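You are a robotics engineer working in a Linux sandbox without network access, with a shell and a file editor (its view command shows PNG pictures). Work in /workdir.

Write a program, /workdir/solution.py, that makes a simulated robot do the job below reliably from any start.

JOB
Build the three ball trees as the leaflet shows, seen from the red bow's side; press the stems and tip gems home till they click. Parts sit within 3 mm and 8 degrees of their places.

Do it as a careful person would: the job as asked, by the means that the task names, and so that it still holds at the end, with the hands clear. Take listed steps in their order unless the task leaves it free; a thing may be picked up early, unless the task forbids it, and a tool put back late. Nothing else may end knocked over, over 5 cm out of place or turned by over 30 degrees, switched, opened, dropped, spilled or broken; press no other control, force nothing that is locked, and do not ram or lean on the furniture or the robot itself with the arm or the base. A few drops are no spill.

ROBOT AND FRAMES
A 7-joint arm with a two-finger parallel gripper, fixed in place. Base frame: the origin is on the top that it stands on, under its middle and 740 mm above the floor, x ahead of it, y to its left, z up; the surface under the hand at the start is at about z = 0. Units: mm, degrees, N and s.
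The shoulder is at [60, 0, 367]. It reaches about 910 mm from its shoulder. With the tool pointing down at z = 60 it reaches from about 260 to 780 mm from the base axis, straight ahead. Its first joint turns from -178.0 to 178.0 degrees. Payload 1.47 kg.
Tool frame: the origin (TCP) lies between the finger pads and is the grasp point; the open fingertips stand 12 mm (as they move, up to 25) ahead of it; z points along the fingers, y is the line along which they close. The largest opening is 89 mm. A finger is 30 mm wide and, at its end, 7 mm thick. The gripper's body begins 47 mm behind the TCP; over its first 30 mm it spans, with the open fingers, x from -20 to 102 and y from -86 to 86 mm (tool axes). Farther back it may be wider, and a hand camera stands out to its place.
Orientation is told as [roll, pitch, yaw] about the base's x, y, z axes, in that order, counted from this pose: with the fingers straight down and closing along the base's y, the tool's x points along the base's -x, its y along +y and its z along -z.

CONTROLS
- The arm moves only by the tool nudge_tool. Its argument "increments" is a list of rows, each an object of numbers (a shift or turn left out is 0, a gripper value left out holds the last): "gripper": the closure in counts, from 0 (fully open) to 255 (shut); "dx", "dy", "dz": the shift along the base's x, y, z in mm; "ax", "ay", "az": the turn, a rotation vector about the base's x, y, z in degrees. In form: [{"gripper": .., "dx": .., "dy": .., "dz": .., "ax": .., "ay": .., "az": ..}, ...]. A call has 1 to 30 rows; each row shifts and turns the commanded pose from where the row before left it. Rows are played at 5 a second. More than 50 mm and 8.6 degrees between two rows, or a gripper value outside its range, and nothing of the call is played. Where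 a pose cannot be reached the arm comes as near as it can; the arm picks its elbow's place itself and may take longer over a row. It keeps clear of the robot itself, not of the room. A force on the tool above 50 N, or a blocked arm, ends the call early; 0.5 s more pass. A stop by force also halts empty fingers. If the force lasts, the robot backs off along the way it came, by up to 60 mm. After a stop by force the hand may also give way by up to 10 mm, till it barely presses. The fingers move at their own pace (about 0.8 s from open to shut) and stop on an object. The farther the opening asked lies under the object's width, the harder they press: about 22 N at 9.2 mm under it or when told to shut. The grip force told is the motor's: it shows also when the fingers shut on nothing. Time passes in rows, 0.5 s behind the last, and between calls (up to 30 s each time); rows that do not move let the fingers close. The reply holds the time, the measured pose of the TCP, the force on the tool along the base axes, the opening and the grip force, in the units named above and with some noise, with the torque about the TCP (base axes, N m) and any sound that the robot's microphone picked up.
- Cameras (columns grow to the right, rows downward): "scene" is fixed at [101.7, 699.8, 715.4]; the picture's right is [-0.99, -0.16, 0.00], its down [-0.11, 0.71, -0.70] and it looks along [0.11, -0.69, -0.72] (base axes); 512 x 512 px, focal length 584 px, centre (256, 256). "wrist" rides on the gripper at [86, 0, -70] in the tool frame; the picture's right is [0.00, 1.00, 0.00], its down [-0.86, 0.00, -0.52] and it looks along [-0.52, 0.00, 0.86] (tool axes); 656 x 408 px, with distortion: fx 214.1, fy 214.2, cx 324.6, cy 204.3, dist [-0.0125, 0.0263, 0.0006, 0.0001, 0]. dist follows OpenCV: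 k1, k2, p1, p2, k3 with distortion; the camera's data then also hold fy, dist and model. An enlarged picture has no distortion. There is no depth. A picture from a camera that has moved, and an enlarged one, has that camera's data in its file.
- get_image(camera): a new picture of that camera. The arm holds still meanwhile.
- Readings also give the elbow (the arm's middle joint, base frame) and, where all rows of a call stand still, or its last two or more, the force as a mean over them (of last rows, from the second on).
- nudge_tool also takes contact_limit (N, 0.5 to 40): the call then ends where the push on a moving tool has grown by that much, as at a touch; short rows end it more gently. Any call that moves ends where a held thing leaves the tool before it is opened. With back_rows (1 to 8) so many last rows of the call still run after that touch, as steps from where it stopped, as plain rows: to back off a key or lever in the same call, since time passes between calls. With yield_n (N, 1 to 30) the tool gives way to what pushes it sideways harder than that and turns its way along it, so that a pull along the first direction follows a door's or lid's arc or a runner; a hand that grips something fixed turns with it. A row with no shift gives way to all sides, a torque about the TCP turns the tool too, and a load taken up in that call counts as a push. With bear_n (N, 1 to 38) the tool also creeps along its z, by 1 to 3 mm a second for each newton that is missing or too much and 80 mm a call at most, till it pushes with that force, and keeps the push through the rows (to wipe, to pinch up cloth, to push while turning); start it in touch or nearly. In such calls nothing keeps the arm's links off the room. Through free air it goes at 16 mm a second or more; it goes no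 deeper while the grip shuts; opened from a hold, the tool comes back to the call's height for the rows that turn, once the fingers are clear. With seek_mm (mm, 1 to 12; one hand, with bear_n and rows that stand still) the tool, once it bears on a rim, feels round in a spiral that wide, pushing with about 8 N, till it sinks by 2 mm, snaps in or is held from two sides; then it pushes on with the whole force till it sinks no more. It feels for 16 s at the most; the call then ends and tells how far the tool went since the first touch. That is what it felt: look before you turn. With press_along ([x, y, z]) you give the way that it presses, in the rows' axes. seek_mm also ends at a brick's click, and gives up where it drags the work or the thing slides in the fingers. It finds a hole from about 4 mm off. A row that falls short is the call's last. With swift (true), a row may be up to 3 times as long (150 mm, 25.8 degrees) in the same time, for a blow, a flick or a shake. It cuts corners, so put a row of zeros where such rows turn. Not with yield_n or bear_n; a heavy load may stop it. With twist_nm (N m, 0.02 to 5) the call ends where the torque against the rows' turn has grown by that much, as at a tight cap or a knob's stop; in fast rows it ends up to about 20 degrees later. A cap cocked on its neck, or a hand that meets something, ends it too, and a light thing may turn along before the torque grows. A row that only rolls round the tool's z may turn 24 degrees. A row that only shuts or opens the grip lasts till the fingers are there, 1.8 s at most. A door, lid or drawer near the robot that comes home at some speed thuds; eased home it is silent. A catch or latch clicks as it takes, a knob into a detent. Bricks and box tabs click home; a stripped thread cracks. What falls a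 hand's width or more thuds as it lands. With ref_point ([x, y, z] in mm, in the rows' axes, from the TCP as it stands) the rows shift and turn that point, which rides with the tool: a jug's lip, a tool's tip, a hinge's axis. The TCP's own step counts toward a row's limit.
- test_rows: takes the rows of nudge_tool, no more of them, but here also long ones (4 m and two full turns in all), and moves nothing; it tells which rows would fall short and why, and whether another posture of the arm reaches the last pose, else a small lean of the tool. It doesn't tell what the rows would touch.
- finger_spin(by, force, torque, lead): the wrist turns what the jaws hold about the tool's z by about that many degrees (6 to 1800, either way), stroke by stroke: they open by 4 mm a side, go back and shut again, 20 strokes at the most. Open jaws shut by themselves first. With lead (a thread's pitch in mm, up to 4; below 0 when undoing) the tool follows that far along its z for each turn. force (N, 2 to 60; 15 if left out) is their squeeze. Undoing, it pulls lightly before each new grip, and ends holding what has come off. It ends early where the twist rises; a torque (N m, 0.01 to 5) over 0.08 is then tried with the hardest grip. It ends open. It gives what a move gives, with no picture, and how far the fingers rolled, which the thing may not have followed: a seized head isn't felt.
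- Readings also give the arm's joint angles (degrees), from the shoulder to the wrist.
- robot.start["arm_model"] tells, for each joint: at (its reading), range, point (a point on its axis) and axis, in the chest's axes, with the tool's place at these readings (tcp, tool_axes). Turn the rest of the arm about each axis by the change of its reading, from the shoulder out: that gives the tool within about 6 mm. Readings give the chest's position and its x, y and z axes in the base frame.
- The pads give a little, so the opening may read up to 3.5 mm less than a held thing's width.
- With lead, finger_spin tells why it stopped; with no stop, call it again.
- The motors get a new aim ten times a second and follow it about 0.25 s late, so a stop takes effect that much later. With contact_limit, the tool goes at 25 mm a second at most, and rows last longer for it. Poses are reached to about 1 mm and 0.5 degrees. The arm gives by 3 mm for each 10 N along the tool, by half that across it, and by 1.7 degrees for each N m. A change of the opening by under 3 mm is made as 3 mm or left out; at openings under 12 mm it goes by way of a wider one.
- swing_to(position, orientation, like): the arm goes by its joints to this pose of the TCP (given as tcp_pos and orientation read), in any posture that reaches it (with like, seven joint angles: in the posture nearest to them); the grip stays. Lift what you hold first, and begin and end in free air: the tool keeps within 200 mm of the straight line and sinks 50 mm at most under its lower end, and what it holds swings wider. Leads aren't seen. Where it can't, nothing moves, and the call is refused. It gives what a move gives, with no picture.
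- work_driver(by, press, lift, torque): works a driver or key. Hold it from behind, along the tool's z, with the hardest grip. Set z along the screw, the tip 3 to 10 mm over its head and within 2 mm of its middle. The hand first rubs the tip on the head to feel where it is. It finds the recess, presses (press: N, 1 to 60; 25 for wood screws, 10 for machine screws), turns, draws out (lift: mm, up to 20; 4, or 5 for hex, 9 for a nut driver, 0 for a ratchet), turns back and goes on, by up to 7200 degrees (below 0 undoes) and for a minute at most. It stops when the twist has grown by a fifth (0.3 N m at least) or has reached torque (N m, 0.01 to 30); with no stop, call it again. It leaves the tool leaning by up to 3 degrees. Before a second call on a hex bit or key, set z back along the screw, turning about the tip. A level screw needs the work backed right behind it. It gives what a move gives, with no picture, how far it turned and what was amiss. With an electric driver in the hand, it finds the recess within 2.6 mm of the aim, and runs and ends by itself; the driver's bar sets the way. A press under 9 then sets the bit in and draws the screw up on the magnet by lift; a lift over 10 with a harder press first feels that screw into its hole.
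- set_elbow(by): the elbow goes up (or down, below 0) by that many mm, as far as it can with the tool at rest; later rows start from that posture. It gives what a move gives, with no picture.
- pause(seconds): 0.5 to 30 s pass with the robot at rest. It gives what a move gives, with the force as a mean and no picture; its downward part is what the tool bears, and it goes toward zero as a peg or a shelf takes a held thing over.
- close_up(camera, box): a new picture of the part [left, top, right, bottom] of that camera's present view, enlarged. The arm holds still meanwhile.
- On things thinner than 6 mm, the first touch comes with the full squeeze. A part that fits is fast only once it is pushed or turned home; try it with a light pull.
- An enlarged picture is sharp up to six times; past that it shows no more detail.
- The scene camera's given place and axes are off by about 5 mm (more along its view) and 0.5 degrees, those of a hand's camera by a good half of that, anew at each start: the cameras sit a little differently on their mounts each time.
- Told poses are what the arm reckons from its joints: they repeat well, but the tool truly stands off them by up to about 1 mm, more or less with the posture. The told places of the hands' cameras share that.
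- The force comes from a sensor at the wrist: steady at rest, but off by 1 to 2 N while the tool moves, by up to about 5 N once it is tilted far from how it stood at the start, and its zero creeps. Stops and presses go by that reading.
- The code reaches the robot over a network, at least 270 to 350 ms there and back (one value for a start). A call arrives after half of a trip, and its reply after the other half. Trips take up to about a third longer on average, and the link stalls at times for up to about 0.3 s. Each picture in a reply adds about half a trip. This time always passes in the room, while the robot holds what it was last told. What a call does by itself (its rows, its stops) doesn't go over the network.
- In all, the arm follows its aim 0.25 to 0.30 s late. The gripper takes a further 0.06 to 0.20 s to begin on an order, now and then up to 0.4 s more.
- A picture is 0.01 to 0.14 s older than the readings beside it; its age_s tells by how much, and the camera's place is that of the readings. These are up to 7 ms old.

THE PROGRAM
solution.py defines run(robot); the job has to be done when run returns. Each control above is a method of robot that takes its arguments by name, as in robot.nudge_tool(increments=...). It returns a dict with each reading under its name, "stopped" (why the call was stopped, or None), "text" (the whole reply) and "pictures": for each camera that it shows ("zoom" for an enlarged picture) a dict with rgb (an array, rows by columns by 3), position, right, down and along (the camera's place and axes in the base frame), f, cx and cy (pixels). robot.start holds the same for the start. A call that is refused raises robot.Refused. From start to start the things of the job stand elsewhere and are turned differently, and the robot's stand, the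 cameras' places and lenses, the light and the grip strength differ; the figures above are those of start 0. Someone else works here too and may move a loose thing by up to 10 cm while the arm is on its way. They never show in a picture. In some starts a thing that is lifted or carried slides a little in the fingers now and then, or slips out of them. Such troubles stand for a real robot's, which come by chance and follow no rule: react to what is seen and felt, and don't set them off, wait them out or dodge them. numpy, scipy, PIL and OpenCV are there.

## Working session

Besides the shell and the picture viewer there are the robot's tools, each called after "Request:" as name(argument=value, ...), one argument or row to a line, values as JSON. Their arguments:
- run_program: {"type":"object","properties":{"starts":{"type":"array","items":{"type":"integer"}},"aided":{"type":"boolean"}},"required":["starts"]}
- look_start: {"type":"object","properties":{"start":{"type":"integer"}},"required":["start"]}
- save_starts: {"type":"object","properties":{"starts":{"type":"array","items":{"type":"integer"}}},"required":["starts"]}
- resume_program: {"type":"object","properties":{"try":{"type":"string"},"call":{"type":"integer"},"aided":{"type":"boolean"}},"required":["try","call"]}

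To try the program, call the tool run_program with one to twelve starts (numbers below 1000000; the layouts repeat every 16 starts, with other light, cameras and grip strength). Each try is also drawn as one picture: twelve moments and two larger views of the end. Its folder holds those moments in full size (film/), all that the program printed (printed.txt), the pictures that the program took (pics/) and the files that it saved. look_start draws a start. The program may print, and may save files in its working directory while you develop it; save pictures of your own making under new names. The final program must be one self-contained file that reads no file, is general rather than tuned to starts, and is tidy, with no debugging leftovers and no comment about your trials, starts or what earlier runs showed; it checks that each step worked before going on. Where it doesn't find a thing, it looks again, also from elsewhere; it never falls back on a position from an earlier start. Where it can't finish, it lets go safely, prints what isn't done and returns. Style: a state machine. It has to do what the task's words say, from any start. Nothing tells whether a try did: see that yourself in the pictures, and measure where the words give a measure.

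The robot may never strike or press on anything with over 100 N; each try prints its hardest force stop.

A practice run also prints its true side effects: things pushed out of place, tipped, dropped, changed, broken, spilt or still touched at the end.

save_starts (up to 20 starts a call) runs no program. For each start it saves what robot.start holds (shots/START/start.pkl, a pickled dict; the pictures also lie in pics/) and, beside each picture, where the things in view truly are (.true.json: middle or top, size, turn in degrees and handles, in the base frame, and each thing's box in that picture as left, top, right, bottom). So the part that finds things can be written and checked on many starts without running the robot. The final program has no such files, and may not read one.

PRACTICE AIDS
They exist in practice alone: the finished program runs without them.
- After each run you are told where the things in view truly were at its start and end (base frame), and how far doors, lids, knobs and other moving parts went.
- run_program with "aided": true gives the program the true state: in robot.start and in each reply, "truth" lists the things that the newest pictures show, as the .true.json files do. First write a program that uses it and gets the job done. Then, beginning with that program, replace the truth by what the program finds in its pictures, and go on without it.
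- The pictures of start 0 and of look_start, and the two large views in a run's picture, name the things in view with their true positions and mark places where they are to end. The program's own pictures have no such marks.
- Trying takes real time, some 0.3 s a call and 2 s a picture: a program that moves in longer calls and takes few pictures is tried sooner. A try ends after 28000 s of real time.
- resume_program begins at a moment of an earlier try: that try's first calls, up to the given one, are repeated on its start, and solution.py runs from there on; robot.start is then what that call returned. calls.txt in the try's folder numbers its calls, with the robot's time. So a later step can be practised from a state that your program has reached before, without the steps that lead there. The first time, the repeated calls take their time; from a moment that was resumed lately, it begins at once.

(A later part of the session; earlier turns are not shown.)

```bash
cd /workdir && cat src/40_view.py src/50_shapes.py src/60_survey.py
```

```text
# --------------------------------------------------------------------------
# Pictures
# --------------------------------------------------------------------------

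def camera_pose(picture):
    axes = np.array([picture['right'], picture['down'], picture['along']]).T
    return Pose(picture['position'], Rotation.from_matrix(axes).as_matrix())


def sample(image, uv):
    """Bilinear samples of an image at pixels of shape (rows, columns, 2)."""
    return cv2.remap(image, np.ascontiguousarray(uv, np.float32), None, cv2.INTER_LINEAR,
                     borderMode=cv2.BORDER_REPLICATE)


class Camera:
    """The hand camera, with the correction of its told place on the gripper."""

    def __init__(self, arm):
        self.arm = arm
        first = arm.robot.start['pictures']['wrist']
        self.told_mount = arm.pose.inverse() @ camera_pose(first)
        self.correction = Pose([0, 0, 0])
        self.f, self.centre = first['f'], vec(first['cx'], first['cy'])
        self.k1, self.k2 = first['dist'][:2]
        self.size = np.array(first['rgb'].shape[1::-1], float)

    @property
    def mount(self):
        return self.told_mount @ self.correction

    def pixels(self, tool, points):
        """Where points fall in the unenlarged picture."""
        local = (tool @ self.mount).local(points)
        flat = np.clip(local[..., :2] / np.maximum(local[..., 2:], 1), -2, 2)
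        r2 = (flat ** 2).sum(axis=-1, keepdims=True)
        return self.centre + self.f * flat * (1 + self.k1 * r2 + self.k2 * r2 ** 2)

    def take(self, low, high):
        """An enlarged picture of the box between two pixels."""
        half = np.maximum((high - low) / 2, self.size / 12)
        half = np.minimum(self.size * (half / self.size).max(), self.size / 2)
        middle = np.clip((low + high) / 2, half, self.size - half)
        box = np.r_[middle - half, middle + half].round().astype(int).tolist()
        picture = self.arm.robot.close_up(camera='wrist', box=box)['pictures']['zoom']
        return View(picture, self, finger_blocks(self.arm.pose, self.arm.opening))

    def frame(self, points, margin):
        """An enlarged picture of the points and of `margin` mm around them."""
        around = np.vstack([np.eye(3), -np.eye(3)]) * margin
        uv = self.pixels(self.arm.pose, np.reshape(points, (-1, 1, 3)) + around).reshape(-1, 2)
        return self.take(uv.min(axis=0), uv.max(axis=0))


class View:
    """One picture, with the blocks that stand in its way."""

    def __init__(self, picture, camera, blockers):
        self.camera, self.blockers = camera, blockers
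        self.told = camera_pose(picture)
        self.f, self.centre = picture['f'], vec(picture['cx'], picture['cy'])
        self.rgb = np.asarray(picture['rgb'], np.float32)
        self.size = np.array(self.rgb.shape[1::-1])
        self.log = np.log(self.rgb + 14)
        self.blurs = {}

    @property
    def eye(self):
        return self.told @ self.camera.correction

    def project(self, points):
        local = self.eye.local(points)
        return self.centre + self.f * local[..., :2] / np.maximum(local[..., 2:], 1)

    def inside(self, uv, margin=0):
        return ((uv >= margin) & (uv <= self.size - 1 - margin)).all(axis=-1)

    def scale(self, point):
        """Pixels to a millimetre at a point."""
        return self.f / max(self.eye.local(point)[2], 1)

    def hidden(self, points):
        eye = self.eye.p
        return np.any([block.hides(eye, points) for block in self.blockers]
                      + [np.zeros(points.shape[:-1], bool)], axis=0)

    def behind(self, blocks):
        """The same picture, with more blocks in its way."""
        other = copy.copy(self)
        other.blockers = self.blockers + blocks
        return other

    def toward(self, point, radius, blocks):
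        """The same picture, minding those blocks that may hide a thing at the point."""
        return self.behind(near(blocks, np.linspace(point, self.eye.p, 30), radius + 5))

    def flattened(self, frame, half, step):
        """The picture as it lies on the frame's xy plane."""
        x, y = (np.arange(-h, h + step / 2, step) for h in half)
        grid = np.stack(np.meshgrid(x, y, [0.0]), -1)[:, :, 0]
        return sample(self.log, self.project(frame.at(grid)))

    def blurred(self, sigma):
        sigma = round(sigma * 2) / 2
        if sigma not in self.blurs:
            self.blurs[sigma] = cv2.GaussianBlur(self.log, (0, 0), sigma)
        return self.blurs[sigma]


# --------------------------------------------------------------------------
# Shapes, as the edges that a camera sees of them
# --------------------------------------------------------------------------

FLOOR = 43.0
HOLES = np.array([(-82.0, 0, 0), (0, 0, 0), (82.0, 0, 0)])
CORNERS = np.array([(x, y, 0.0) for x in (-120, 120) for y in (-40, 40)])


class Edges:
    """Short edge pieces, each with the normals of the two faces that meet in it.

    A sharp piece shows when either face is turned to the eye, a smooth one
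    only on the outline.
    """

    def __init__(self, rows):
        self.rows = rows = np.array(rows, float)
        self.point, self.tangent = rows[:, :3], rows[:, 3:6]
        self.faces, self.sharp = rows[:, 6:12].reshape(-1, 2, 3), rows[:, 12] > 0

    def showing(self, eye):
        """For eyes (..., 3) in the shape's frame: the pieces seen, and those on the outline."""
        facing = np.einsum('...ni,nfi->...nf', eye[..., None, :] - self.point, self.faces) > 0
        outline = facing[..., 0] != facing[..., 1]
        return outline | (self.sharp & facing[..., 0]), outline

    def between(self, low, high):
        """The pieces between two heights."""
        return Edges(self.rows[(self.point[:, 2] > low) & (self.point[:, 2] < high)])

    def seen(self, eye):
        shown, _ = self.showing(eye)
        return self.point[shown], self.tangent[shown]


class BallEdges(Edges):
    """The rims of a drilled ball, and the outline of its sphere."""

    def __init__(self, rows, radius, half_height):
        super().__init__(rows)
        self.radius, self.half_height = radius, half_height

    def outline(self, eye):
        away = np.linalg.norm(eye)
        around = turn_onto(UP, eye / away)
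        ring = circle(1.0, 0.0, 90) @ around.T
        points = (eye * (self.radius / away) ** 2
                  + ring * self.radius * math.sqrt(1 - (self.radius / away) ** 2))
        return points, np.cross(eye / away, ring) * self.radius * 2 * math.pi / 90

    def seen(self, eye):
        points, tangents = self.outline(eye)
        round_part = np.abs(points[:, 2]) < self.half_height
        rims = super().seen(eye)
        return np.vstack([points[round_part], rims[0]]), np.vstack([tangents[round_part], rims[1]])


def line(a, b, face, other, sharp=True, spacing=1.6):
    """Rows for Edges along a straight edge."""
    a, b = np.array(a, float), np.array(b, float)
    count = max(1, round(np.linalg.norm(b - a) / spacing))
    return [[*(a + (b - a) * (k + 0.5) / count), *((b - a) / count), *face, *other, sharp]
            for k in range(count)]


def rim(radius, z, face, count=32):
    """Rows for the mouth of a hole in a flat face."""
    ring = circle(radius, z, count)
    return [[*p, *(np.cross(UP, p) * 2 * math.pi / count), *face, *face, True] for p in ring]


def lathe(profile, sharp_rings=(), facets=0, spacing=1.6):
    """Rows for a turned body from its (radius, z) profile, bottom to top."""
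    count = facets or 48
    rings = [circle(r, z, count) for r, z in profile]
    bands = [unit(np.cross(np.roll(a, -1, 0) - a, b - a)) for a, b in zip(rings, rings[1:])]
    faces = [np.tile(-UP, (count, 1))] + bands + [np.tile(UP, (count, 1))]
    rows = []
    for k, ring in enumerate(rings):
        for i in range(count):
            rows += line(ring[i - 1], ring[i], faces[k][i - 1], faces[k + 1][i - 1],
                         bool(facets) or k in sharp_rings)
            if k and np.linalg.norm(ring[i] - rings[k - 1][i]) > 2.5:
                rows += line(rings[k - 1][i], ring[i], faces[k][i - 1], faces[k][i],
                             bool(facets), spacing)
    return rows


def box_edges(low, high, z, spacing=4.0):
    """Rows for the top edges of a box."""
    corners = [(low[0], low[1], z), (high[0], low[1], z), (high[0], high[1], z), (low[0], high[1], z)]
    return [row for a, b in zip(corners, corners[1:] + corners[:1])
            for row in line(a, b, UP, UP, True, spacing)]


def ring_edges(radius, height, bore, bevel):
    h = height / 2
    profile = [(radius - bevel, -h), (radius, bevel - h), (radius, h - bevel), (radius - bevel, h)]
    return Edges(lathe(profile, (1, 2)) + rim(bore, h - bevel, UP) + rim(bore, bevel - h, -UP))


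def ball_edges(radius, height, bore, bevel):
    h = height / 2
    return BallEdges(rim(bore, h - bevel, UP) + rim(bore, bevel - h, -UP), radius, h)


def gem_edges(foot=7.8, low=-8.0, high=2.0, girdle=12.5, table=4.1, socket=4.7):
    profile = [(foot, -13), (girdle, low), (girdle, high), (table, 13)]
    return Edges(lathe(profile, facets=10) + rim(socket, -13, -UP, 16))


def stem_edges(length, bevel=1.0, tip=10.0, tip_radius=4.0, tip_bevel=1.2, shoulder=1.0):
    h = length / 2
    shaft = [(6 - bevel, -h), (6, bevel - h), (6, h - tip - shoulder), (6 - shoulder, h - tip)]
    peg = [(tip_radius, h - tip), (tip_radius, h - tip_bevel), (tip_radius - tip_bevel, h)]
    return Edges(lathe(shaft, spacing=3) + lathe(peg, (2,))[48:])


def leaflet_edges(slope=62):
    face, up = vec(0, -math.sin(math.radians(slope)), math.cos(math.radians(slope))), \
        vec(0, math.cos(math.radians(slope)), math.sin(math.radians(slope)))
    left, right = vec(-210, 0, 1), vec(210, 0, 1)
    return Edges([row for a, b in ((left, right), (left, left + up * 150), (right, right + up * 150))
                  for row in line(a, b, face, face, True, 6)])


PLINTH = Edges(box_edges((-124.7, -39.6), (124.7, 39.6), 2.5) + box_edges((-119.5, -34.5), (119.5, 34.5), 2))
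BOARD = Edges(box_edges((-100, -135), (100, 135), 8, 6))
LEAFLET = leaflet_edges()


# --------------------------------------------------------------------------
# Fitting a shape to pictures
# --------------------------------------------------------------------------

def project_edges(view, shape, pose):
    """The shape's visible pieces: points, pixels, pixel normals and lengths in mm."""
    points, tangents = shape.seen(pose.local(view.eye.p))
    points, tangents = pose.at(points), tangents @ pose.R.T
    uv = view.project(points)
    along = view.project(points + tangents / 2) - view.project(points - tangents / 2)
    keep = view.inside(uv, 4) & ~view.hidden(points)
    lengths = np.linalg.norm(along, axis=1) / view.scale(pose.p)
    return points[keep], uv[keep], unit(along[keep])[:, ::-1] * (1, -1), lengths[keep]


def match_edges(view, shape, pose, reach):
    """Looks `reach` mm to both sides of each piece for an edge in the picture.

    Gives the points, their pixel normals, where along these the edge lies,
    how clear it is (0 to 1), and the pieces' lengths.
    """
    points, uv, normals, lengths = project_edges(view, shape, pose)
    if not len(points):
        return points, normals, lengths, lengths, lengths
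    span = max(1.5, reach * view.scale(pose.p))
    sigma = np.clip(span / 6, 1, 3)
    offsets = np.arange(-span - sigma, span + sigma + 0.01, sigma / 2)
    across = uv[:, None] + normals[:, None] * offsets[:, None]
    sideways = normals[:, None, ::-1] * (2 * sigma, -2 * sigma)
    image = view.blurred(sigma)
    profile = sum(sample(image, across + k * sideways) for k in (-1, 0, 1)) / 3
    slope = np.linalg.norm(profile[:, 2:] - profile[:, :-2], axis=2)
    before, here, after = slope[:, :-2], slope[:, 1:-1], slope[:, 2:]
    offsets = offsets[2:-2]
    peaks = (here >= before) & (here > after)
    worth = peaks * np.sqrt(here) * np.exp(-(offsets / span) ** 2)
    best = worth.argmax(axis=1)
    before, here, after, worth = (a[np.arange(len(best)), best] for a in (before, here, after, worth))
    fine = np.clip((before - after) / np.minimum(before - 2 * here + after, -1e-9), -1, 1)
    clear = (worth > 0) * here ** 2 / (here ** 2 + 0.04 ** 2)
    return points, normals, (uv * normals).sum(axis=1) + offsets[best] + fine * sigma / 4, \
        clear, lengths


def misses(view, points, normals, found):
    """How many mm the points lie off the edges found for them."""
    depth = view.eye.local(points)[:, 2]
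    return ((view.project(points) * normals).sum(axis=1) - found) * depth / view.f


def agreement(shape, pose, views, tolerance=0.35):
    """For each view, the share of the shape's edges that the picture bears out."""
    shares = []
    for view in views:
        points, normals, found, clear, lengths = match_edges(view, shape, pose, 2 * tolerance)
        slack = max(tolerance, 0.7 / view.scale(pose.p))
        near = np.exp(-(misses(view, points, normals, found) / slack) ** 2 / 2)
        shares.append((near * clear * lengths).sum() / max(lengths.sum(), 15))
    return np.array(shares)


def fit(shape, pose, views, reaches=(3, 2, 1.2, 0.7, 0.5), spread=(30,) * 6, axes=None):
    """Moves the pose until the shape's edges lie on those in the pictures.

    `spread` tells how far the first guess may be off: three shifts in mm and
    three turns in degrees, along the given axes or else those of the base.
    """
    axes = np.eye(3) if axes is None else axes
    guess, stiffness = pose, np.diag(1 / np.array(spread, float) ** 2)
    for reach in reaches:
        matches = [(view, *match_edges(view, shape, pose, reach)) for view in views]
        matches = [(view, pose.local(points), *rest) for view, points, *rest in matches]
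        for _ in range(3):
            drift = np.r_[(pose.p - guess.p) @ axes, turn_vector(pose.R @ guess.R.T) @ axes]
            H, g = stiffness.copy(), stiffness @ drift
            for view, local, normals, found, clear, lengths in matches:
                points = pose.at(local)
                miss = misses(view, points, normals, found)
                ray = view.eye.local(points)
                slant = (normals * ray[:, :2]).sum(axis=1) / ray[:, 2]
                push = np.c_[normals, -slant] @ view.eye.R.T
                J = np.c_[push @ axes, np.radians(np.cross(points - pose.p, push)) @ axes]
                weight = clear * lengths / (1 + (3 * miss / reach) ** 2) ** 1.5 / (0.2 + reach / 2)
                H += J.T @ (J * weight[:, None])
                g += J.T @ (weight * miss)
            step = -np.linalg.solve(H, g)
            pose = Pose(pose.p + axes @ step[:3], turn(axes @ step[3:]) @ pose.R)
    return pose


def best_fit(shape, guesses, views, reaches=(2, 1.2, 0.7, 0.5), **priors):
    """The best of the fits from several guesses, and how well it is borne out."""
    poses = [fit(shape, guess, views, reaches, **priors) for guess in guesses]
    shares = [agreement(shape, pose, views).mean() for pose in poses]
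    return poses[np.argmax(shares)], max(shares)


def find_hole(view, guess, reach):
    """The pixel of the middle of a plinth hole near the guess, or None."""
    step = 0.5
    away = np.hypot(*np.mgrid[-10:10.1:step, -10:10.1:step])
    inner, outer = away < 5.5, (away > 7) & (away < 10)
    pattern = np.float32(outer / outer.sum() - inner / inner.sum())
    flat = view.flattened(guess, (reach + 10, reach + 10), step).mean(axis=2)
    dark = cv2.matchTemplate(flat, pattern, cv2.TM_CCORR)
    row, column = np.unravel_index(dark.argmax(), dark.shape)
    hole = guess @ Pose([column * step - reach, row * step - reach, 0])
    rays, radii = circle(1, 0, 48), np.arange(4, 9, 0.1)
    for _ in range(2):
        light = sample(view.rgb, view.project(hole.at(rays[:, None] * radii[:, None])))
        rise = ndimage.gaussian_filter1d(light.mean(axis=2), 2.5, axis=1, order=1)
        rise = np.maximum(rise - 0.5 * rise.max(axis=1, keepdims=True), 0) + 1e-9
        found = rise @ radii / rise.sum(axis=1)
        ring = least_squares(lambda x: rays[:, :2] @ x[:2] + x[2] - found, [0, 0, 6.3],
                             loss='cauchy', f_scale=0.15)
        hole = hole @ Pose([*ring.x[:2], 0])
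    mouth = hole.at(circle(7, 0, 8))
    plain = view.inside(view.project(mouth), 2).all() and not view.hidden(mouth).any()
    round_hole = np.percentile(np.abs(ring.fun), 75) < 0.25 and abs(ring.x[2] - 6.3) < 0.6
    return view.project(hole.p) if plain and round_hole and dark.max() > 0.25 else None


def hole_sights(plinth, views):
    """Each hole of the plinth in each picture that shows it: (view, hole, pixel)."""
    seen = [(view, hole, find_hole(view, plinth @ Pose(hole), 14))
            for view in views for hole in HOLES]
    return [sight for sight in seen if sight[2] is not None]


def calibrate(camera, plinth, seen):
    """Corrects the camera's place from sights of the plinth's holes; gives the plinth or None."""
    spread = vec(3, 3, 6, 0.4, 0.4, 0.4, 30, 30, 0.6, 10)

    def residuals(x):
        camera.correction = Pose(x[:3], turn(x[3:6]))
        at = plinth @ Pose(x[6:9], about_z(x[9]))
        return np.concatenate([0.2 * x / spread] + [
            (view.project(at.at(hole)) - uv) / view.scale(at.p) for view, hole, uv in seen])

    best = least_squares(residuals, np.zeros(10), loss='soft_l1', f_scale=0.3, x_scale=spread)
    if (np.abs(residuals(best.x)[10:]) < 0.6).sum() < max(18, 1.7 * len(seen)):
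        residuals(np.zeros(10))
        return None
    return plinth @ Pose(best.x[6:9], about_z(best.x[9]))


# --------------------------------------------------------------------------
# Finding things in the pictures from above
# --------------------------------------------------------------------------

# Colours as (middle, spread) of log red/green, log blue/green and log
# brightness, all counted from those of the bench's wood.
WOOD = ((0, 0, -0.1), (0.07, 0.08, 0.7))
GREY = ((-0.14, 0.26, 0), (0.06, 0.08, 0.45))
PAPER = ((-0.14, 0.24, 0.3), (0.06, 0.08, 0.35))
SLATE = ((-0.21, 0.35, -0.6), (0.06, 0.08, 0.35))
RED = ((0.6, 0.3, -0.6), (0.25, 0.15, 0.6))


def tones(log):
    return np.stack([log[..., 0] - log[..., 1], log[..., 2] - log[..., 1], log.mean(axis=-1)], -1)


def wood_tone(views):
    """The commonest warm colour in the pictures."""
    pixels = np.concatenate([tones(view.blurred(1.5)[::6, ::6]).reshape(-1, 3) for view in views])
    warmth = pixels[:, 0] - pixels[:, 1]
    low, high = np.percentile(warmth, (55, 95))
    return np.median(pixels[(warmth > low) & (warmth < high)], axis=0)


def likeness(tone, colour):
    middle, spread = colour
    return np.exp(-0.5 * (((tone - middle) / spread) ** 2).sum(axis=-1))


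class Map:
    """Pictures laid onto level planes, on a grid in the base frame."""

    def __init__(self, views, wood, low, high, step):
        self.views, self.wood, self.step = views, wood, step
        self.grid = np.stack(np.meshgrid(*(np.arange(a, b, step) for a, b in zip(low, high)),
                                         indexing='ij'), -1)
        self.planes = {}

    def plane(self, z):
        """For each picture that shows it: the plane's colours and how far to trust them."""
        if z not in self.planes:
            points = self.points(z)
            self.planes[z] = []
            for view in self.views:
                uv = view.project(points)
                trust = view.inside(uv) * np.maximum(unit(view.eye.p - points)[..., 2], 0) ** 12
                if trust.any():
                    trust[trust > 0] *= ~view.hidden(points[trust > 0])
                    tone = tones(sample(view.blurred(1), uv)) - self.wood
                    self.planes[z].append((np.float32(tone), np.float32(trust)))
        return self.planes[z]

    def mean(self, z, measure):
        layers = self.plane(z)
        return np.float32(sum(measure(tone) * trust for tone, trust in layers)
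                          / (sum(trust for _, trust in layers) + 1e-4))

    def share(self, z, colour):
        return self.mean(z, lambda tone: likeness(tone, colour))

    def wooden(self, points):
        """How much the points look like wood, from the steepest view of them."""
        middle = points.mean(axis=0)
        view = max(self.views, key=lambda view: view.inside(view.project(points)).mean()
                   + unit(view.eye.p - middle)[2])
        tone = tones(sample(view.blurred(1), view.project(points)[None])) - self.wood
        return likeness(tone, WOOD).mean()

    def covers(self, point):
        inside = (point[:2] > self.grid[0, 0] + 15) & (point[:2] < self.grid[-1, -1] - 15)
        return inside.all() and any(view.inside(view.project(point), 20) for view in self.views)

    def points(self, z):
        return np.dstack([self.grid, np.full(self.grid.shape[:2], float(z))])

    def peaks(self, score, apart, least):
        """The cells of the score's local maxima, best first."""
        top = ndimage.maximum_filter(score, 2 * round(apart / self.step) + 1)
        cells = np.argwhere((score == top) & (score > least))
        return sorted(map(tuple, cells), key=lambda cell: -score[cell])

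    def search(self, terms, yaws, apart):
        """Poses, best first, at which a pattern fits.

        A term is a layer and the boxes (x0, x1, y0, y1, weight) over which it is averaged.
        """
        reach = max(math.hypot(max(map(abs, box[:2])), max(map(abs, box[2:4])))
                    for _, boxes in terms for box in boxes)
        steps = np.arange(-round(reach / self.step), round(reach / self.step) + 1) * self.step
        offsets = np.stack(np.meshgrid(steps, steps, indexing='ij'), -1)
        scores = []
        for yaw in yaws:
            x, y = np.moveaxis(offsets @ about_z(yaw)[:2, :2], -1, 0)
            scores.append(0)
            for layer, boxes in terms:
                masks = [(x > x0) & (x < x1) & (y > y0) & (y < y1) for x0, x1, y0, y1, _ in boxes]
                pattern = sum(box[4] * mask / max(mask.sum(), 1) for box, mask in zip(boxes, masks))
                scores[-1] += cv2.filter2D(layer, -1, np.float32(pattern),
                                           borderType=cv2.BORDER_CONSTANT)
        best, which = np.max(scores, axis=0), np.argmax(scores, axis=0)
        return [(best[cell], Pose([*self.grid[cell], 0], about_z(yaws[which[cell]])))
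                for cell in self.peaks(best, apart, 0.2)]


def border(x, y, width, weight):
    """Boxes for Map.search all round a rectangle of half sizes x and y."""
    return [(-x, x, y, y + width, weight / 4), (-x, x, -y - width, -y, weight / 4),
            (x, x + width, -y, y, weight / 4), (-x - width, -x, -y, y, weight / 4)]


PEGS = [(-60, 0), (25, 0), (-60, -85), (25, -85)]
RACK_HOLES = [(55, -85), (55, 0), (55, 85)]
LEVEL = (12, 12, 0.01, 0.01, 0.01, 4)
WIDE = (9, 6, 4, 2.5, 1.5)


def find_plinths(chart, floor=FLOOR):
    grey = chart.share(floor, GREY)
    terms = [(grey, [(-125, 125, -40, 40, 1)] + border(127, 42, 16, -1))]
    return [fit(PLINTH, pose.raised(floor), chart.views, WIDE, LEVEL)
            for _, pose in chart.search(terms, np.arange(0, 180, 3), 60)[:3]]


def find_leaflet(chart):
    """The middle of the leaflet's bottom edge, y toward its back, or None."""
    paper = chart.share(10, PAPER) - chart.share(10, WOOD)
    boxes = [(-210, 210, 0, 24, 0.5), (-210, 210, -24, 0, -0.5), (-210, 210, 24, 140, 0.3),
             (-240, -214, 0, 30, -0.1), (214, 240, 0, 30, -0.1)]
    for _, pose in chart.search([(paper, boxes)], np.arange(0, 360, 3), 200)[:3]:
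        if pose.R[:, 1] @ unit(pose.p) > 0.3:
            return fit(LEAFLET, pose, chart.views, (14, *WIDE), LEVEL)
    return None


def find_boards(chart, back):
    """The boards as (pose, whether it bears the rack), y toward their label walls at the back."""
    slate, wood = chart.share(8, SLATE), chart.share(8, WOOD)
    terms = [(slate - wood, [(-100, 100, -135, 135, 0.3)] + border(84, 119, 16, 0.4)
              + border(100, 135, 16, -0.4))]
    rack = [(55, y, 30) for y in range(-100, 101, 10)]
    boards = []
    for _, pose in chart.search(terms, np.arange(0, 180, 3), 150)[:2]:
        pose = fit(BOARD, pose, chart.views, WIDE, LEVEL)
        if pose.R[:, 1] @ back < 0:
            pose = pose.spun(180)
        boards.append((pose, chart.wooden(pose.at(rack)) > 0.45))
    return boards


def bow_ahead(plinth, views, wood):
    """How much redder the plinth's -y side is than its +y side."""
    spots = np.array([[(x, 42, z) for x in range(-30, 31, 3)] for z in range(-30, -9, 3)], float)
    red = {1: 0.0, -1: 0.0}
    for view, side in itertools.product(views, red):
        if plinth.local(view.eye.p)[1] * side > 40:
            uv = view.project(plinth.at(spots * (1, side, 1)))
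            share = likeness(tones(sample(view.log, uv)) - wood, RED) * view.inside(uv)
            red[side] = max(red[side], share.mean())
    return red[-1] - red[1]
```

```bash
cd /workdir && cat src/70_parts.py src/75_scene.py
```

```text
# --------------------------------------------------------------------------
# The kinds of part, and how each lies
# --------------------------------------------------------------------------

def directions(step, half=False):
    """Evenly spread unit vectors about `step` degrees apart."""
    count = round(41253 / step ** 2)
    z = 1 - 2 * (np.arange(count) + 0.5) / count
    a = np.arange(count) * math.pi * (3 - math.sqrt(5))
    spread = np.c_[np.sqrt(1 - z * z) * np.cos(a), np.sqrt(1 - z * z) * np.sin(a), z]
    return spread[z > 0] if half else spread


def axes_along(axes):
    """Rotation matrices that take z to each of the unit vectors."""
    return turn(unit(np.cross(UP, axes)) * np.degrees(np.arccos(axes[:, 2:])))


def blob_pattern(radius, step):
    """Weights that compare a disc with the ring around it."""
    cells = int((radius + 10) / step) + 1
    away = np.hypot(*np.mgrid[-cells:cells + 1, -cells:cells + 1]) * step
    inner, outer = away < radius, (away > radius + 3) & (away < radius + 10)
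    return np.float32(inner / inner.sum() - outer / outer.sum())


def meeting_point(views, pixels, guess, spread):
    """The point nearest to the pixels' rays, drawn a little toward the guess."""
    H = np.diag(1 / np.array(spread, float) ** 2)
    g = H @ guess
    for view, uv in zip(views, pixels):
        ray = unit(view.eye.R @ np.r_[(uv - view.centre) / view.f, 1])
        across = np.eye(3) - np.outer(ray, ray)
        H, g = H + across, g + across @ view.eye.p
    return np.linalg.solve(H, g)


class Kind:
    """A part that stands along its z in the tree; its origin is in its middle.

    It is gripped at `grip_z` on that axis, with the fingertips reaching past
    that point by one of `bites` (the firmest first).
    """

    spins, reversible, clicks = (0,), True, False
    grip_z, bites = 0.0, (10, 7, 4.5)

    def __init__(self, name, radius, height, colour, shape):
        self.name, self.radius, self.height = name, radius, height
        self.colour, self.shape = colour, shape
        self.bound = math.hypot(radius, height / 2)
        self.ends = np.array([(0, 0, -height / 2), (0, 0, height / 2)])

    def block(self, pose):
        return Block(pose, radius=self.bound)

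    def spheres(self):
        return np.array([[0, 0, 0, self.bound]])

    def confirm(self, views, score, point):
        """A second opinion on a spot of the part's colour in pictures from afar."""
        return score, point

    def blob(self, view, wood, near, reach):
        """The pixel within `reach` mm of a point where the part's colour stands out most."""
        facing = Pose(near, turn_onto(UP, unit(view.eye.p - near)))
        half = round(reach + self.radius + 10)
        share = likeness(tones(view.flattened(facing, (half, half), 1)) - wood, self.colour)
        score = cv2.matchTemplate(np.float32(share), blob_pattern(self.radius, 1), cv2.TM_CCORR)
        cell = np.array(np.unravel_index(score.argmax(), score.shape))[::-1]
        return view.project(facing.at([*(cell - (len(score) - 1) / 2), 0])), score.max()

    def shows(self, view, wood, near):
        return self.blob(view, wood, near, 16)[1] > 0.12

    def middle(self, views, wood, near, reach):
        pixels = [self.blob(view, wood, near, reach)[0] for view in views]
        return meeting_point(views, pixels, near, (50, 50, 6))

    def guesses(self, views, wood, rough):
        """The likeliest ways for the part to lie, by how its edges fall on the pictures'."""
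        middle = self.middle(views, wood, rough.p, 14)
        tilts = axes_along(directions(11, self.reversible))
        turns = np.concatenate([tilts @ about_z(spin) for spin in self.spins])
        scores, pixels = zip(*(edge_scores(view, self.shape, middle, turns) for view in views))
        chosen, alike = [], min(2, len(self.spins))
        for k in np.argsort(-sum(scores)):
            pose = Pose(meeting_point(views, [uv[k] for uv in pixels], middle, (9, 9, 9)), turns[k])
            if sum(self.askew(pose, other) < 20 for other in chosen) < alike:
                chosen.append(pose)
                if len(chosen) == 4 * alike:
                    break
        return chosen

    def slides(self, held, hinge):
        """How a held part may have sunk or swung between the fingers; first, not at all."""
        grip = Pose(held.at((0, 0, self.grip_z)))
        return [grip.raised(-sunk) @ Pose([0, 0, 0], turn(hinge * swing)) @ grip.inverse()
                @ held.spun(spin) for sunk in (0, 4, 8, 13) for swing in (0, -9, 9, -22, 22)
                for spin in self.spins]

    def support(self, pose, views):
        return agreement(self.shape, pose, views).mean()

    def askew(self, a, b):
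        angle = angle_between(a.axis, b.axis)
        return min(angle, 180 - angle) if self.reversible else angle

    def locate(self, views, wood, rough):
        """The part's pose, how well the pictures bear it out, and its lead over any other."""
        poses = [fit(self.shape, guess, views) for guess in self.guesses(views, wood, rough)]
        ranked = sorted(((self.support(pose, views), k) for k, pose in enumerate(poses)), reverse=True)
        support, best = ranked[0][0], poses[ranked[0][1]]
        rivals = [other for other, k in ranked if self.askew(best, poses[k]) > 8]
        return best, support, support - max(rivals, default=0)


def edge_scores(view, shape, middle, turns):
    """For each way of turning a shape near a point: how well it fits at best, and at which pixel."""
    facing = Pose(middle, turn_onto(UP, unit(view.eye.p - middle)))
    step, half, bins = 0.5, 26, 12
    flat = cv2.GaussianBlur(view.flattened(facing, (half, half), step / 2), (0, 0), 1.6)[::2, ::2]
    dy, dx = np.gradient(flat, axis=(0, 1))
    layers = []
    for a in np.arange(bins) * math.pi / bins:
        across, along = (np.linalg.norm(dx * math.cos(b) + dy * math.sin(b), axis=2)
                         for b in (a + math.pi / 2, a))
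        clear = np.maximum(across - 1.5 * along, 0)
        layers.append(cv2.GaussianBlur(clear / (clear + 0.02), (0, 0), 1.6))
    local = facing.R.T @ turns
    eye = facing.local(view.eye.p)
    which, piece = np.nonzero(shape.showing(eye @ local)[0])
    points = np.einsum('nij,nj->ni', local[which], shape.point[piece])
    tangents = np.einsum('nij,nj->ni', local[which, :2], shape.tangent[piece])
    cells = ((points[:, :2] / (1 - points[:, 2:] / eye[2]) + half) / step).round().astype(int)
    layer = (np.arctan2(tangents[:, 1], tangents[:, 0]) * bins / math.pi).round().astype(int) % bins
    lengths = np.linalg.norm(tangents, axis=1)
    width = len(flat)
    layers, index = np.ravel(layers), (layer * width + cells[:, 1]) * width + cells[:, 0]
    shifts = np.array([(x, y, 0) for x in range(-8, 9, 2) for y in range(-8, 9, 2) if x * x + y * y < 70])
    sums = np.array([np.bincount(which, layers[index + y * width + x] * lengths, len(turns))
                     for x, y, _ in shifts])
    return (sums.max(axis=0) / np.bincount(which, lengths, len(turns)),
            view.project(facing.at(shifts[sums.argmax(axis=0)] * step)))


class Ring(Kind):
    def __init__(self, name, height, colour):
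        super().__init__(name, 12, height, colour, ring_edges(12, height, 6.6, 0.8))
        self.bites = np.array([1, 0.7, 0.45]) * (height / 2 - 2)


class Gem(Kind):
    spins, reversible, clicks = (0, 12, 24), False, True
    grip_z, bites = -3.0, (8, 6, 4)

    def __init__(self, name, colour):
        super().__init__(name, 12, 26, colour, gem_edges())
        self.bound = 15


class Ball(Kind):
    bites = (14, 10, 7)

    def __init__(self, name, radius, height, colour):
        super().__init__(name, radius, height, colour, ball_edges(radius, height, 6.6, 0.8))
        self.bound = radius
        self.sphere = BallEdges(rim(1, 0, UP, 1), radius, radius)
        self.mouths = Edges(rim(6.6, height / 2 - 0.8, UP) + rim(6.6, 0.8 - height / 2, -UP))

    def confirm(self, views, score, point):
        views = [view for view in views if view.inside(view.project(point), 25)]
        pose = fit(self.sphere, Pose(point), views, (6, 4, 2.5, 1.5), (8, 8, 8, 1, 1, 1))
        roundness = agreement(self.sphere, pose, views, 0.8).mean() if views else 0
        return score * (roundness > 0.48) * roundness, pose.p

    def middle(self, views, wood, near, reach):
        rough = Pose(super().middle(views, wood, near, reach))
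        return fit(self.sphere, rough, views, (6, 4, 3, 2, 1.2, 0.7), (9, 9, 9, 1, 1, 1)).p

    def guesses(self, views, wood, rough):
        """Where the ball shows a dark spot of the bore's size."""
        middle = self.middle(views, wood, rough.p, 14)
        turns = axes_along(directions(4, True))
        spots = [circle(r, self.height / 2 - 0.5, 12) for r in (3, 5.5, 8, 9)]
        scores = np.zeros(len(turns))
        for view, side in itertools.product(views, (1, -1)):
            points = middle + side * np.vstack(spots) @ turns.transpose(0, 2, 1)
            light = sample(view.blurred(1.5), view.project(points)).mean(axis=2)
            facing = (side * turns[:, :, 2] * unit(view.eye.p - points.mean(axis=1))).sum(axis=1)
            darker = np.percentile(light[:, 24:], 25, axis=1) - np.percentile(light[:, :24], 75, axis=1)
            scores += np.clip(darker, -0.15, 0.3) * np.clip(3 * facing - 0.5, 0, 1)
        chosen = []
        for k in np.argsort(-scores)[:200]:
            if len(chosen) < 3 and all(abs(turns[k][:, 2] @ R[:, 2]) < 0.96 for R in chosen):
                chosen.append(turns[k])
        return [Pose(middle, R) for R in chosen]

    def support(self, pose, views):
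        return min(super().support(pose, views), agreement(self.mouths, pose, views).max())


class Stem(Kind):
    reversible, clicks = False, True
    bites = (22, 14, 8, 4.5)

    def __init__(self, name, length):
        super().__init__(name, 6, length, WOOD, stem_edges(length))
        self.grip_z = length / 2 - 22
        self.head = self.shape.between(length / 2 - 12, length)

    def block(self, pose):
        return Block(pose, (0, 0, self.height / 2 - 5), 6.5)

    def shows(self, view, wood, near):
        return True

    def guesses(self, views, wood, rough):
        """Either way round, and slid along its length."""
        lines = [fit(self.shape, rough @ Pose([x, y, 0]), views, WIDE)
                 for x, y in ((0, 0), (5, 0), (-5, 0), (0, 5), (0, -5))]
        best = max(lines, key=lambda pose: self.support(pose, views))
        return [best @ Pose([0, 0, z], side) for side in (np.eye(3), FLIP) for z in range(-15, 16, 5)]

    def standing_on(self, feet, views):
        """The stem's pose, if it stands in one of the rack's holes."""
        bare = self.shape.between(22 - self.height / 2, self.height)
        poses = [fit(bare, Pose(foot - self.ends[0]), views, spread=(4, 4, 0.3, 2, 2, 0.01))
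                 for foot in feet]
        shares = [agreement(self.head, pose, views).mean() for pose in poses]
        return poses[np.argmax(shares)] if max(shares) > 0.3 else None

    def spheres(self):
        return np.array([(0, 0, z, 6) for z in np.linspace(-1, 1, 12) * (self.height / 2 - 6)])


SHORT, MEDIUM, TALL = Stem('short stem', 90), Stem('medium stem', 114), Stem('tall stem', 152)
SLEEVE = Ring('trunk sleeve', 24, ((0.085, 0.1, -1.15), (0.055, 0.08, 0.75)))
BEAD = Ring('spacer bead', 13, ((0.06, -0.45, -0.3), (0.1, 0.18, 0.6)))
SILVER = Ball('silver ball', 26, 48, ((-0.14, 0.26, -0.1), (0.06, 0.08, 0.35)))
WHITE = Ball('white ball', 21, 37, ((-0.14, 0.24, 0.3), (0.06, 0.08, 0.3)))
PINK = Gem('pink gem', ((0.54, 0.58, -0.2), (0.2, 0.18, 0.6)))
TEAL = Gem('teal gem', ((-1.0, 0.25, -0.5), (0.35, 0.18, 0.6)))
PURPLE = Gem('purple gem', ((0.19, 0.9, -0.4), (0.13, 0.25, 0.6)))


# --------------------------------------------------------------------------
# What is known of the bench
# --------------------------------------------------------------------------

# The leaflet's trees from left to right, seen from the bow's side, and its steps.
LEAFLET_TREES = ((SHORT, SLEEVE, WHITE, PINK),
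                 (TALL, SLEEVE, SILVER, BEAD, WHITE, TEAL),
                 (MEDIUM, SLEEVE, SILVER, BEAD, PURPLE))
LEAFLET_STEPS = (SHORT, MEDIUM, TALL, SLEEVE, SILVER, BEAD, WHITE, PINK, PURPLE, TEAL)
STEM_DEPTH = 20.0
TIP = 10.0
SOCKET = 8.5


class Part:
    """A loose part; `views` are the close pictures that its pose rests on."""

    def __init__(self, kind, pose, views=()):
        self.kind, self.pose, self.views = kind, pose, list(views)


class Tree:
    """One tree: what it is to be made of, and how many of these parts are in place."""

    def __init__(self, name, hole, kinds):
        self.name, self.hole, self.kinds = name, hole, kinds
        self.built, self.abandoned = 0, False
        self.stem = kinds[0]
        self.top = self.stem.height - STEM_DEPTH

    def level(self, index):
        """The height of a part's middle over the plinth's floor."""
        kind = self.kinds[index]
        if index == 0:
            return kind.height / 2 - STEM_DEPTH
        return kind.height / 2 + (self.top - SOCKET if kind.clicks else self.stack(index))

    def stack(self, count):
        """How high the threaded parts reach among the first so many."""
        return sum(kind.height for kind in self.kinds[1:count])

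    def at(self, plinth, level):
        return plinth @ Pose(self.hole + UP * level)

    def mouth(self):
        """The level at which the next part meets the hole or the stem's tip."""
        return (self.top if self.built else 0) + self.kinds[self.built].height / 2

    def target(self, plinth):
        """Points round the hole or the stem's tip."""
        if not self.built:
            return self.at(plinth, 0).at(circle(9, 0, 8))
        return self.at(plinth, self.top).at(np.vstack([circle(6, 0, 6), circle(6, -TIP, 6)]))

    def sight(self, plinth, view):
        """Corrects the tree's place by a close picture of its target; False if that isn't seen."""
        foot, stem = self.at(plinth, 0), self.at(plinth, self.level(0))
        if self.built:
            bare = max(self.stack(self.built), self.top - 30) - self.level(0)
            guesses = [stem.shifted(by) for by in (UP * 0, *circle(3, 0, 5))]
            seen, support = best_fit(self.stem.shape.between(bare, self.top), guesses, [view],
                                     spread=(3, 3, 0.05, 0.01, 0.01, 0.01))
            place = seen.p if support > 0.35 else None
        else:
            uv = find_hole(view, foot, 5)
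            place = None if uv is None else meeting_point([view], [uv], foot.p, (30, 30, 0.01))
        if place is not None:
            self.hole = plinth.local(place) * (1, 1, 0)
        return place is not None

    def bears(self, plinth, views):
        """Whether the pictures show the topmost part in its place."""
        kind, seat = self.kinds[self.built - 1], self.at(plinth, self.level(self.built - 1))
        shape = kind.shape if self.built > 1 else kind.shape.between(self.top - 40 - self.level(0), self.top)
        seen, support = best_fit(shape, [seat.spun(spin) for spin in kind.spins], views,
                                 (3, 2, 1.2, 0.7, 0.5), spread=(2, 2, 2, 2, 2, 20))
        return support > (0.55 if len(views) == 1 else 0.45) and seen.gap(seat)[0] < 3

    def blocks(self, plinth):
        blocks = []
        for index in range(self.built):
            kind, pose = self.kinds[index], self.at(plinth, self.level(index))
            if isinstance(kind, Ring):
                blocks += [Block(pose.spun(a), (10.4, 6, kind.height / 2)) for a in (0, 60, 120)]
            elif isinstance(kind, Ball):
                blocks.append(Block(pose.raised(kind.height / 2 - kind.radius), radius=kind.radius))
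            else:
                blocks.append(kind.block(pose))
        return blocks


class Scene:
    def __init__(self):
        self.plinth = self.leaflet = self.wood = None
        self.boards, self.parts = [], []
        self.mistakes = collections.defaultdict(list)
        self.trees = [Tree(name, hole, kinds) for name, hole, kinds
                      in zip(('left', 'middle', 'right'), HOLES, LEAFLET_TREES)]

    @property
    def table(self):
        return self.plinth.p[2] - 42

    @property
    def back(self):
        """The direction toward the back of the bench."""
        return vec(1, 0, 0) if self.leaflet is None else self.leaflet.R[:, 1]

    def put_plinth(self, plinth):
        self.plinth = plinth
        for tree, hole in zip(self.trees, HOLES):
            tree.hole = hole

    def next_step(self):
        """The tree to work on and the kind of part that it needs, or None when all stand."""
        steps = [(tree, tree.kinds[tree.built]) for tree in self.trees
                 if tree.built < len(tree.kinds) and not tree.abandoned]
        return min(steps, key=lambda step: LEAFLET_STEPS.index(step[1]), default=None)

    def wanted(self, kind):
        return sum(tree.kinds[tree.built:].count(kind) for tree in self.trees)

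    def floors(self):
        """The level faces that the fingertips may come close to."""
        blocks = [Block(TABLE.pose.raised(self.table), TABLE.half),
                  box_in(self.plinth, (-126, -47, -42), (126, 41, 2.5))]
        return blocks + [box_in(board, (-102, -137, 0), (102, 137, self.table + 8))
                         for board, _ in self.boards]

    def furniture(self):
        """The leaflet, the room behind it, and what stands fixed on the boards."""
        blocks = []
        if self.leaflet is not None:
            blocks += [box_in(self.leaflet @ Pose([0, 0, 0], turn([62, 0, 0])),
                              (-212, -4, -90), (212, 300, 4)),
                       box_in(self.leaflet, (-212, 135, 0), (212, 300, 265))]
        for board, has_rack in self.boards:
            blocks.append(box_in(board, (-101, 128, 0), (101, 136, 37)))
            if has_rack:
                blocks += [box_in(board, (39, -106, 0), (71, 106, 32)),
                           box_in(board, (-1500, 240, 370), (1500, 600, 1200)),
                           box_in(board, (-1500, 320, 0), (1500, 600, 1200))]
            else:
                blocks += [box_in(board, (x, y, 0), (x, y, 17), 6) for x, y in PEGS]
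        return blocks

    def standing(self, but=None):
        return [block for tree in self.trees if tree is not but
                for block in tree.blocks(self.plinth)]

    def obstacles(self, without=()):
        loose = [part.kind.block(part.pose) for part in self.parts if part not in without]
        return self.furniture() + self.standing() + loose

    def free_spots(self):
        """Places on the boards with room round them, best first."""
        spots = np.array([board.at((x, y, self.table + 8)) for board, _ in self.boards
                          for x in range(-75, 76, 25) for y in range(-100, 101, 25)]).reshape(-1, 3)
        room = clearance(np.c_[spots + UP * 12, np.zeros(len(spots))][:, None], self.obstacles())
        awkward = np.abs(np.linalg.norm(spots, axis=1) - 480) / 6 - np.minimum(room, 80)
        chosen = []
        for k in np.argsort(awkward):
            if room[k] > 35 and all(np.linalg.norm(spots[k] - other) > 60 for other in chosen):
                chosen.append(spots[k])
        return chosen

    def spot(self, kind, chart):
        """The places where the pictures show a loose part of this kind, best first."""
        found = []
        for floor in (4, 42):
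            z = floor + (22 if isinstance(kind, Ball) else 11)
            points = chart.points(z)
            score = cv2.filter2D(chart.share(z, kind.colour), -1, blob_pattern(kind.radius, chart.step))
            on_plinth = (np.abs(self.plinth.local(points)[..., :2]) < (125, 40)).all(axis=-1)
            score[on_plinth != (floor == 42)] = 0
            if self.leaflet is not None:
                x, y, _ = np.moveaxis(self.leaflet.local(points), -1, 0)
                score[(y > 130) | ((np.abs(x) < 212) & (y > 0))] = 0
            for cell in chart.peaks(score, 16, 0.15)[:8]:
                found.append((score[cell], points[cell]))
        found = [kind.confirm(chart.views, score, point) for score, point in found
                 if not near(self.standing() + STAND[1:], [point], 6)]
        return [point for score, point in sorted(found, key=lambda x: -x[0]) if score > 0.15]

    def take_stock(self, kind, chart):
        """Lists the loose parts of one kind in the chart's area anew."""
        self.parts = [part for part in self.parts
                      if part.kind is not kind or not chart.covers(part.pose.p)]
        taken = [part.pose.p for part in self.parts] + self.mistakes[kind]
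        places = [point for point in self.spot(kind, chart)
                  if all(np.linalg.norm(point - other) > 16 for other in taken)]
        self.parts += [Part(kind, Pose(point)) for point in places[:self.wanted(kind) + 1]]
```

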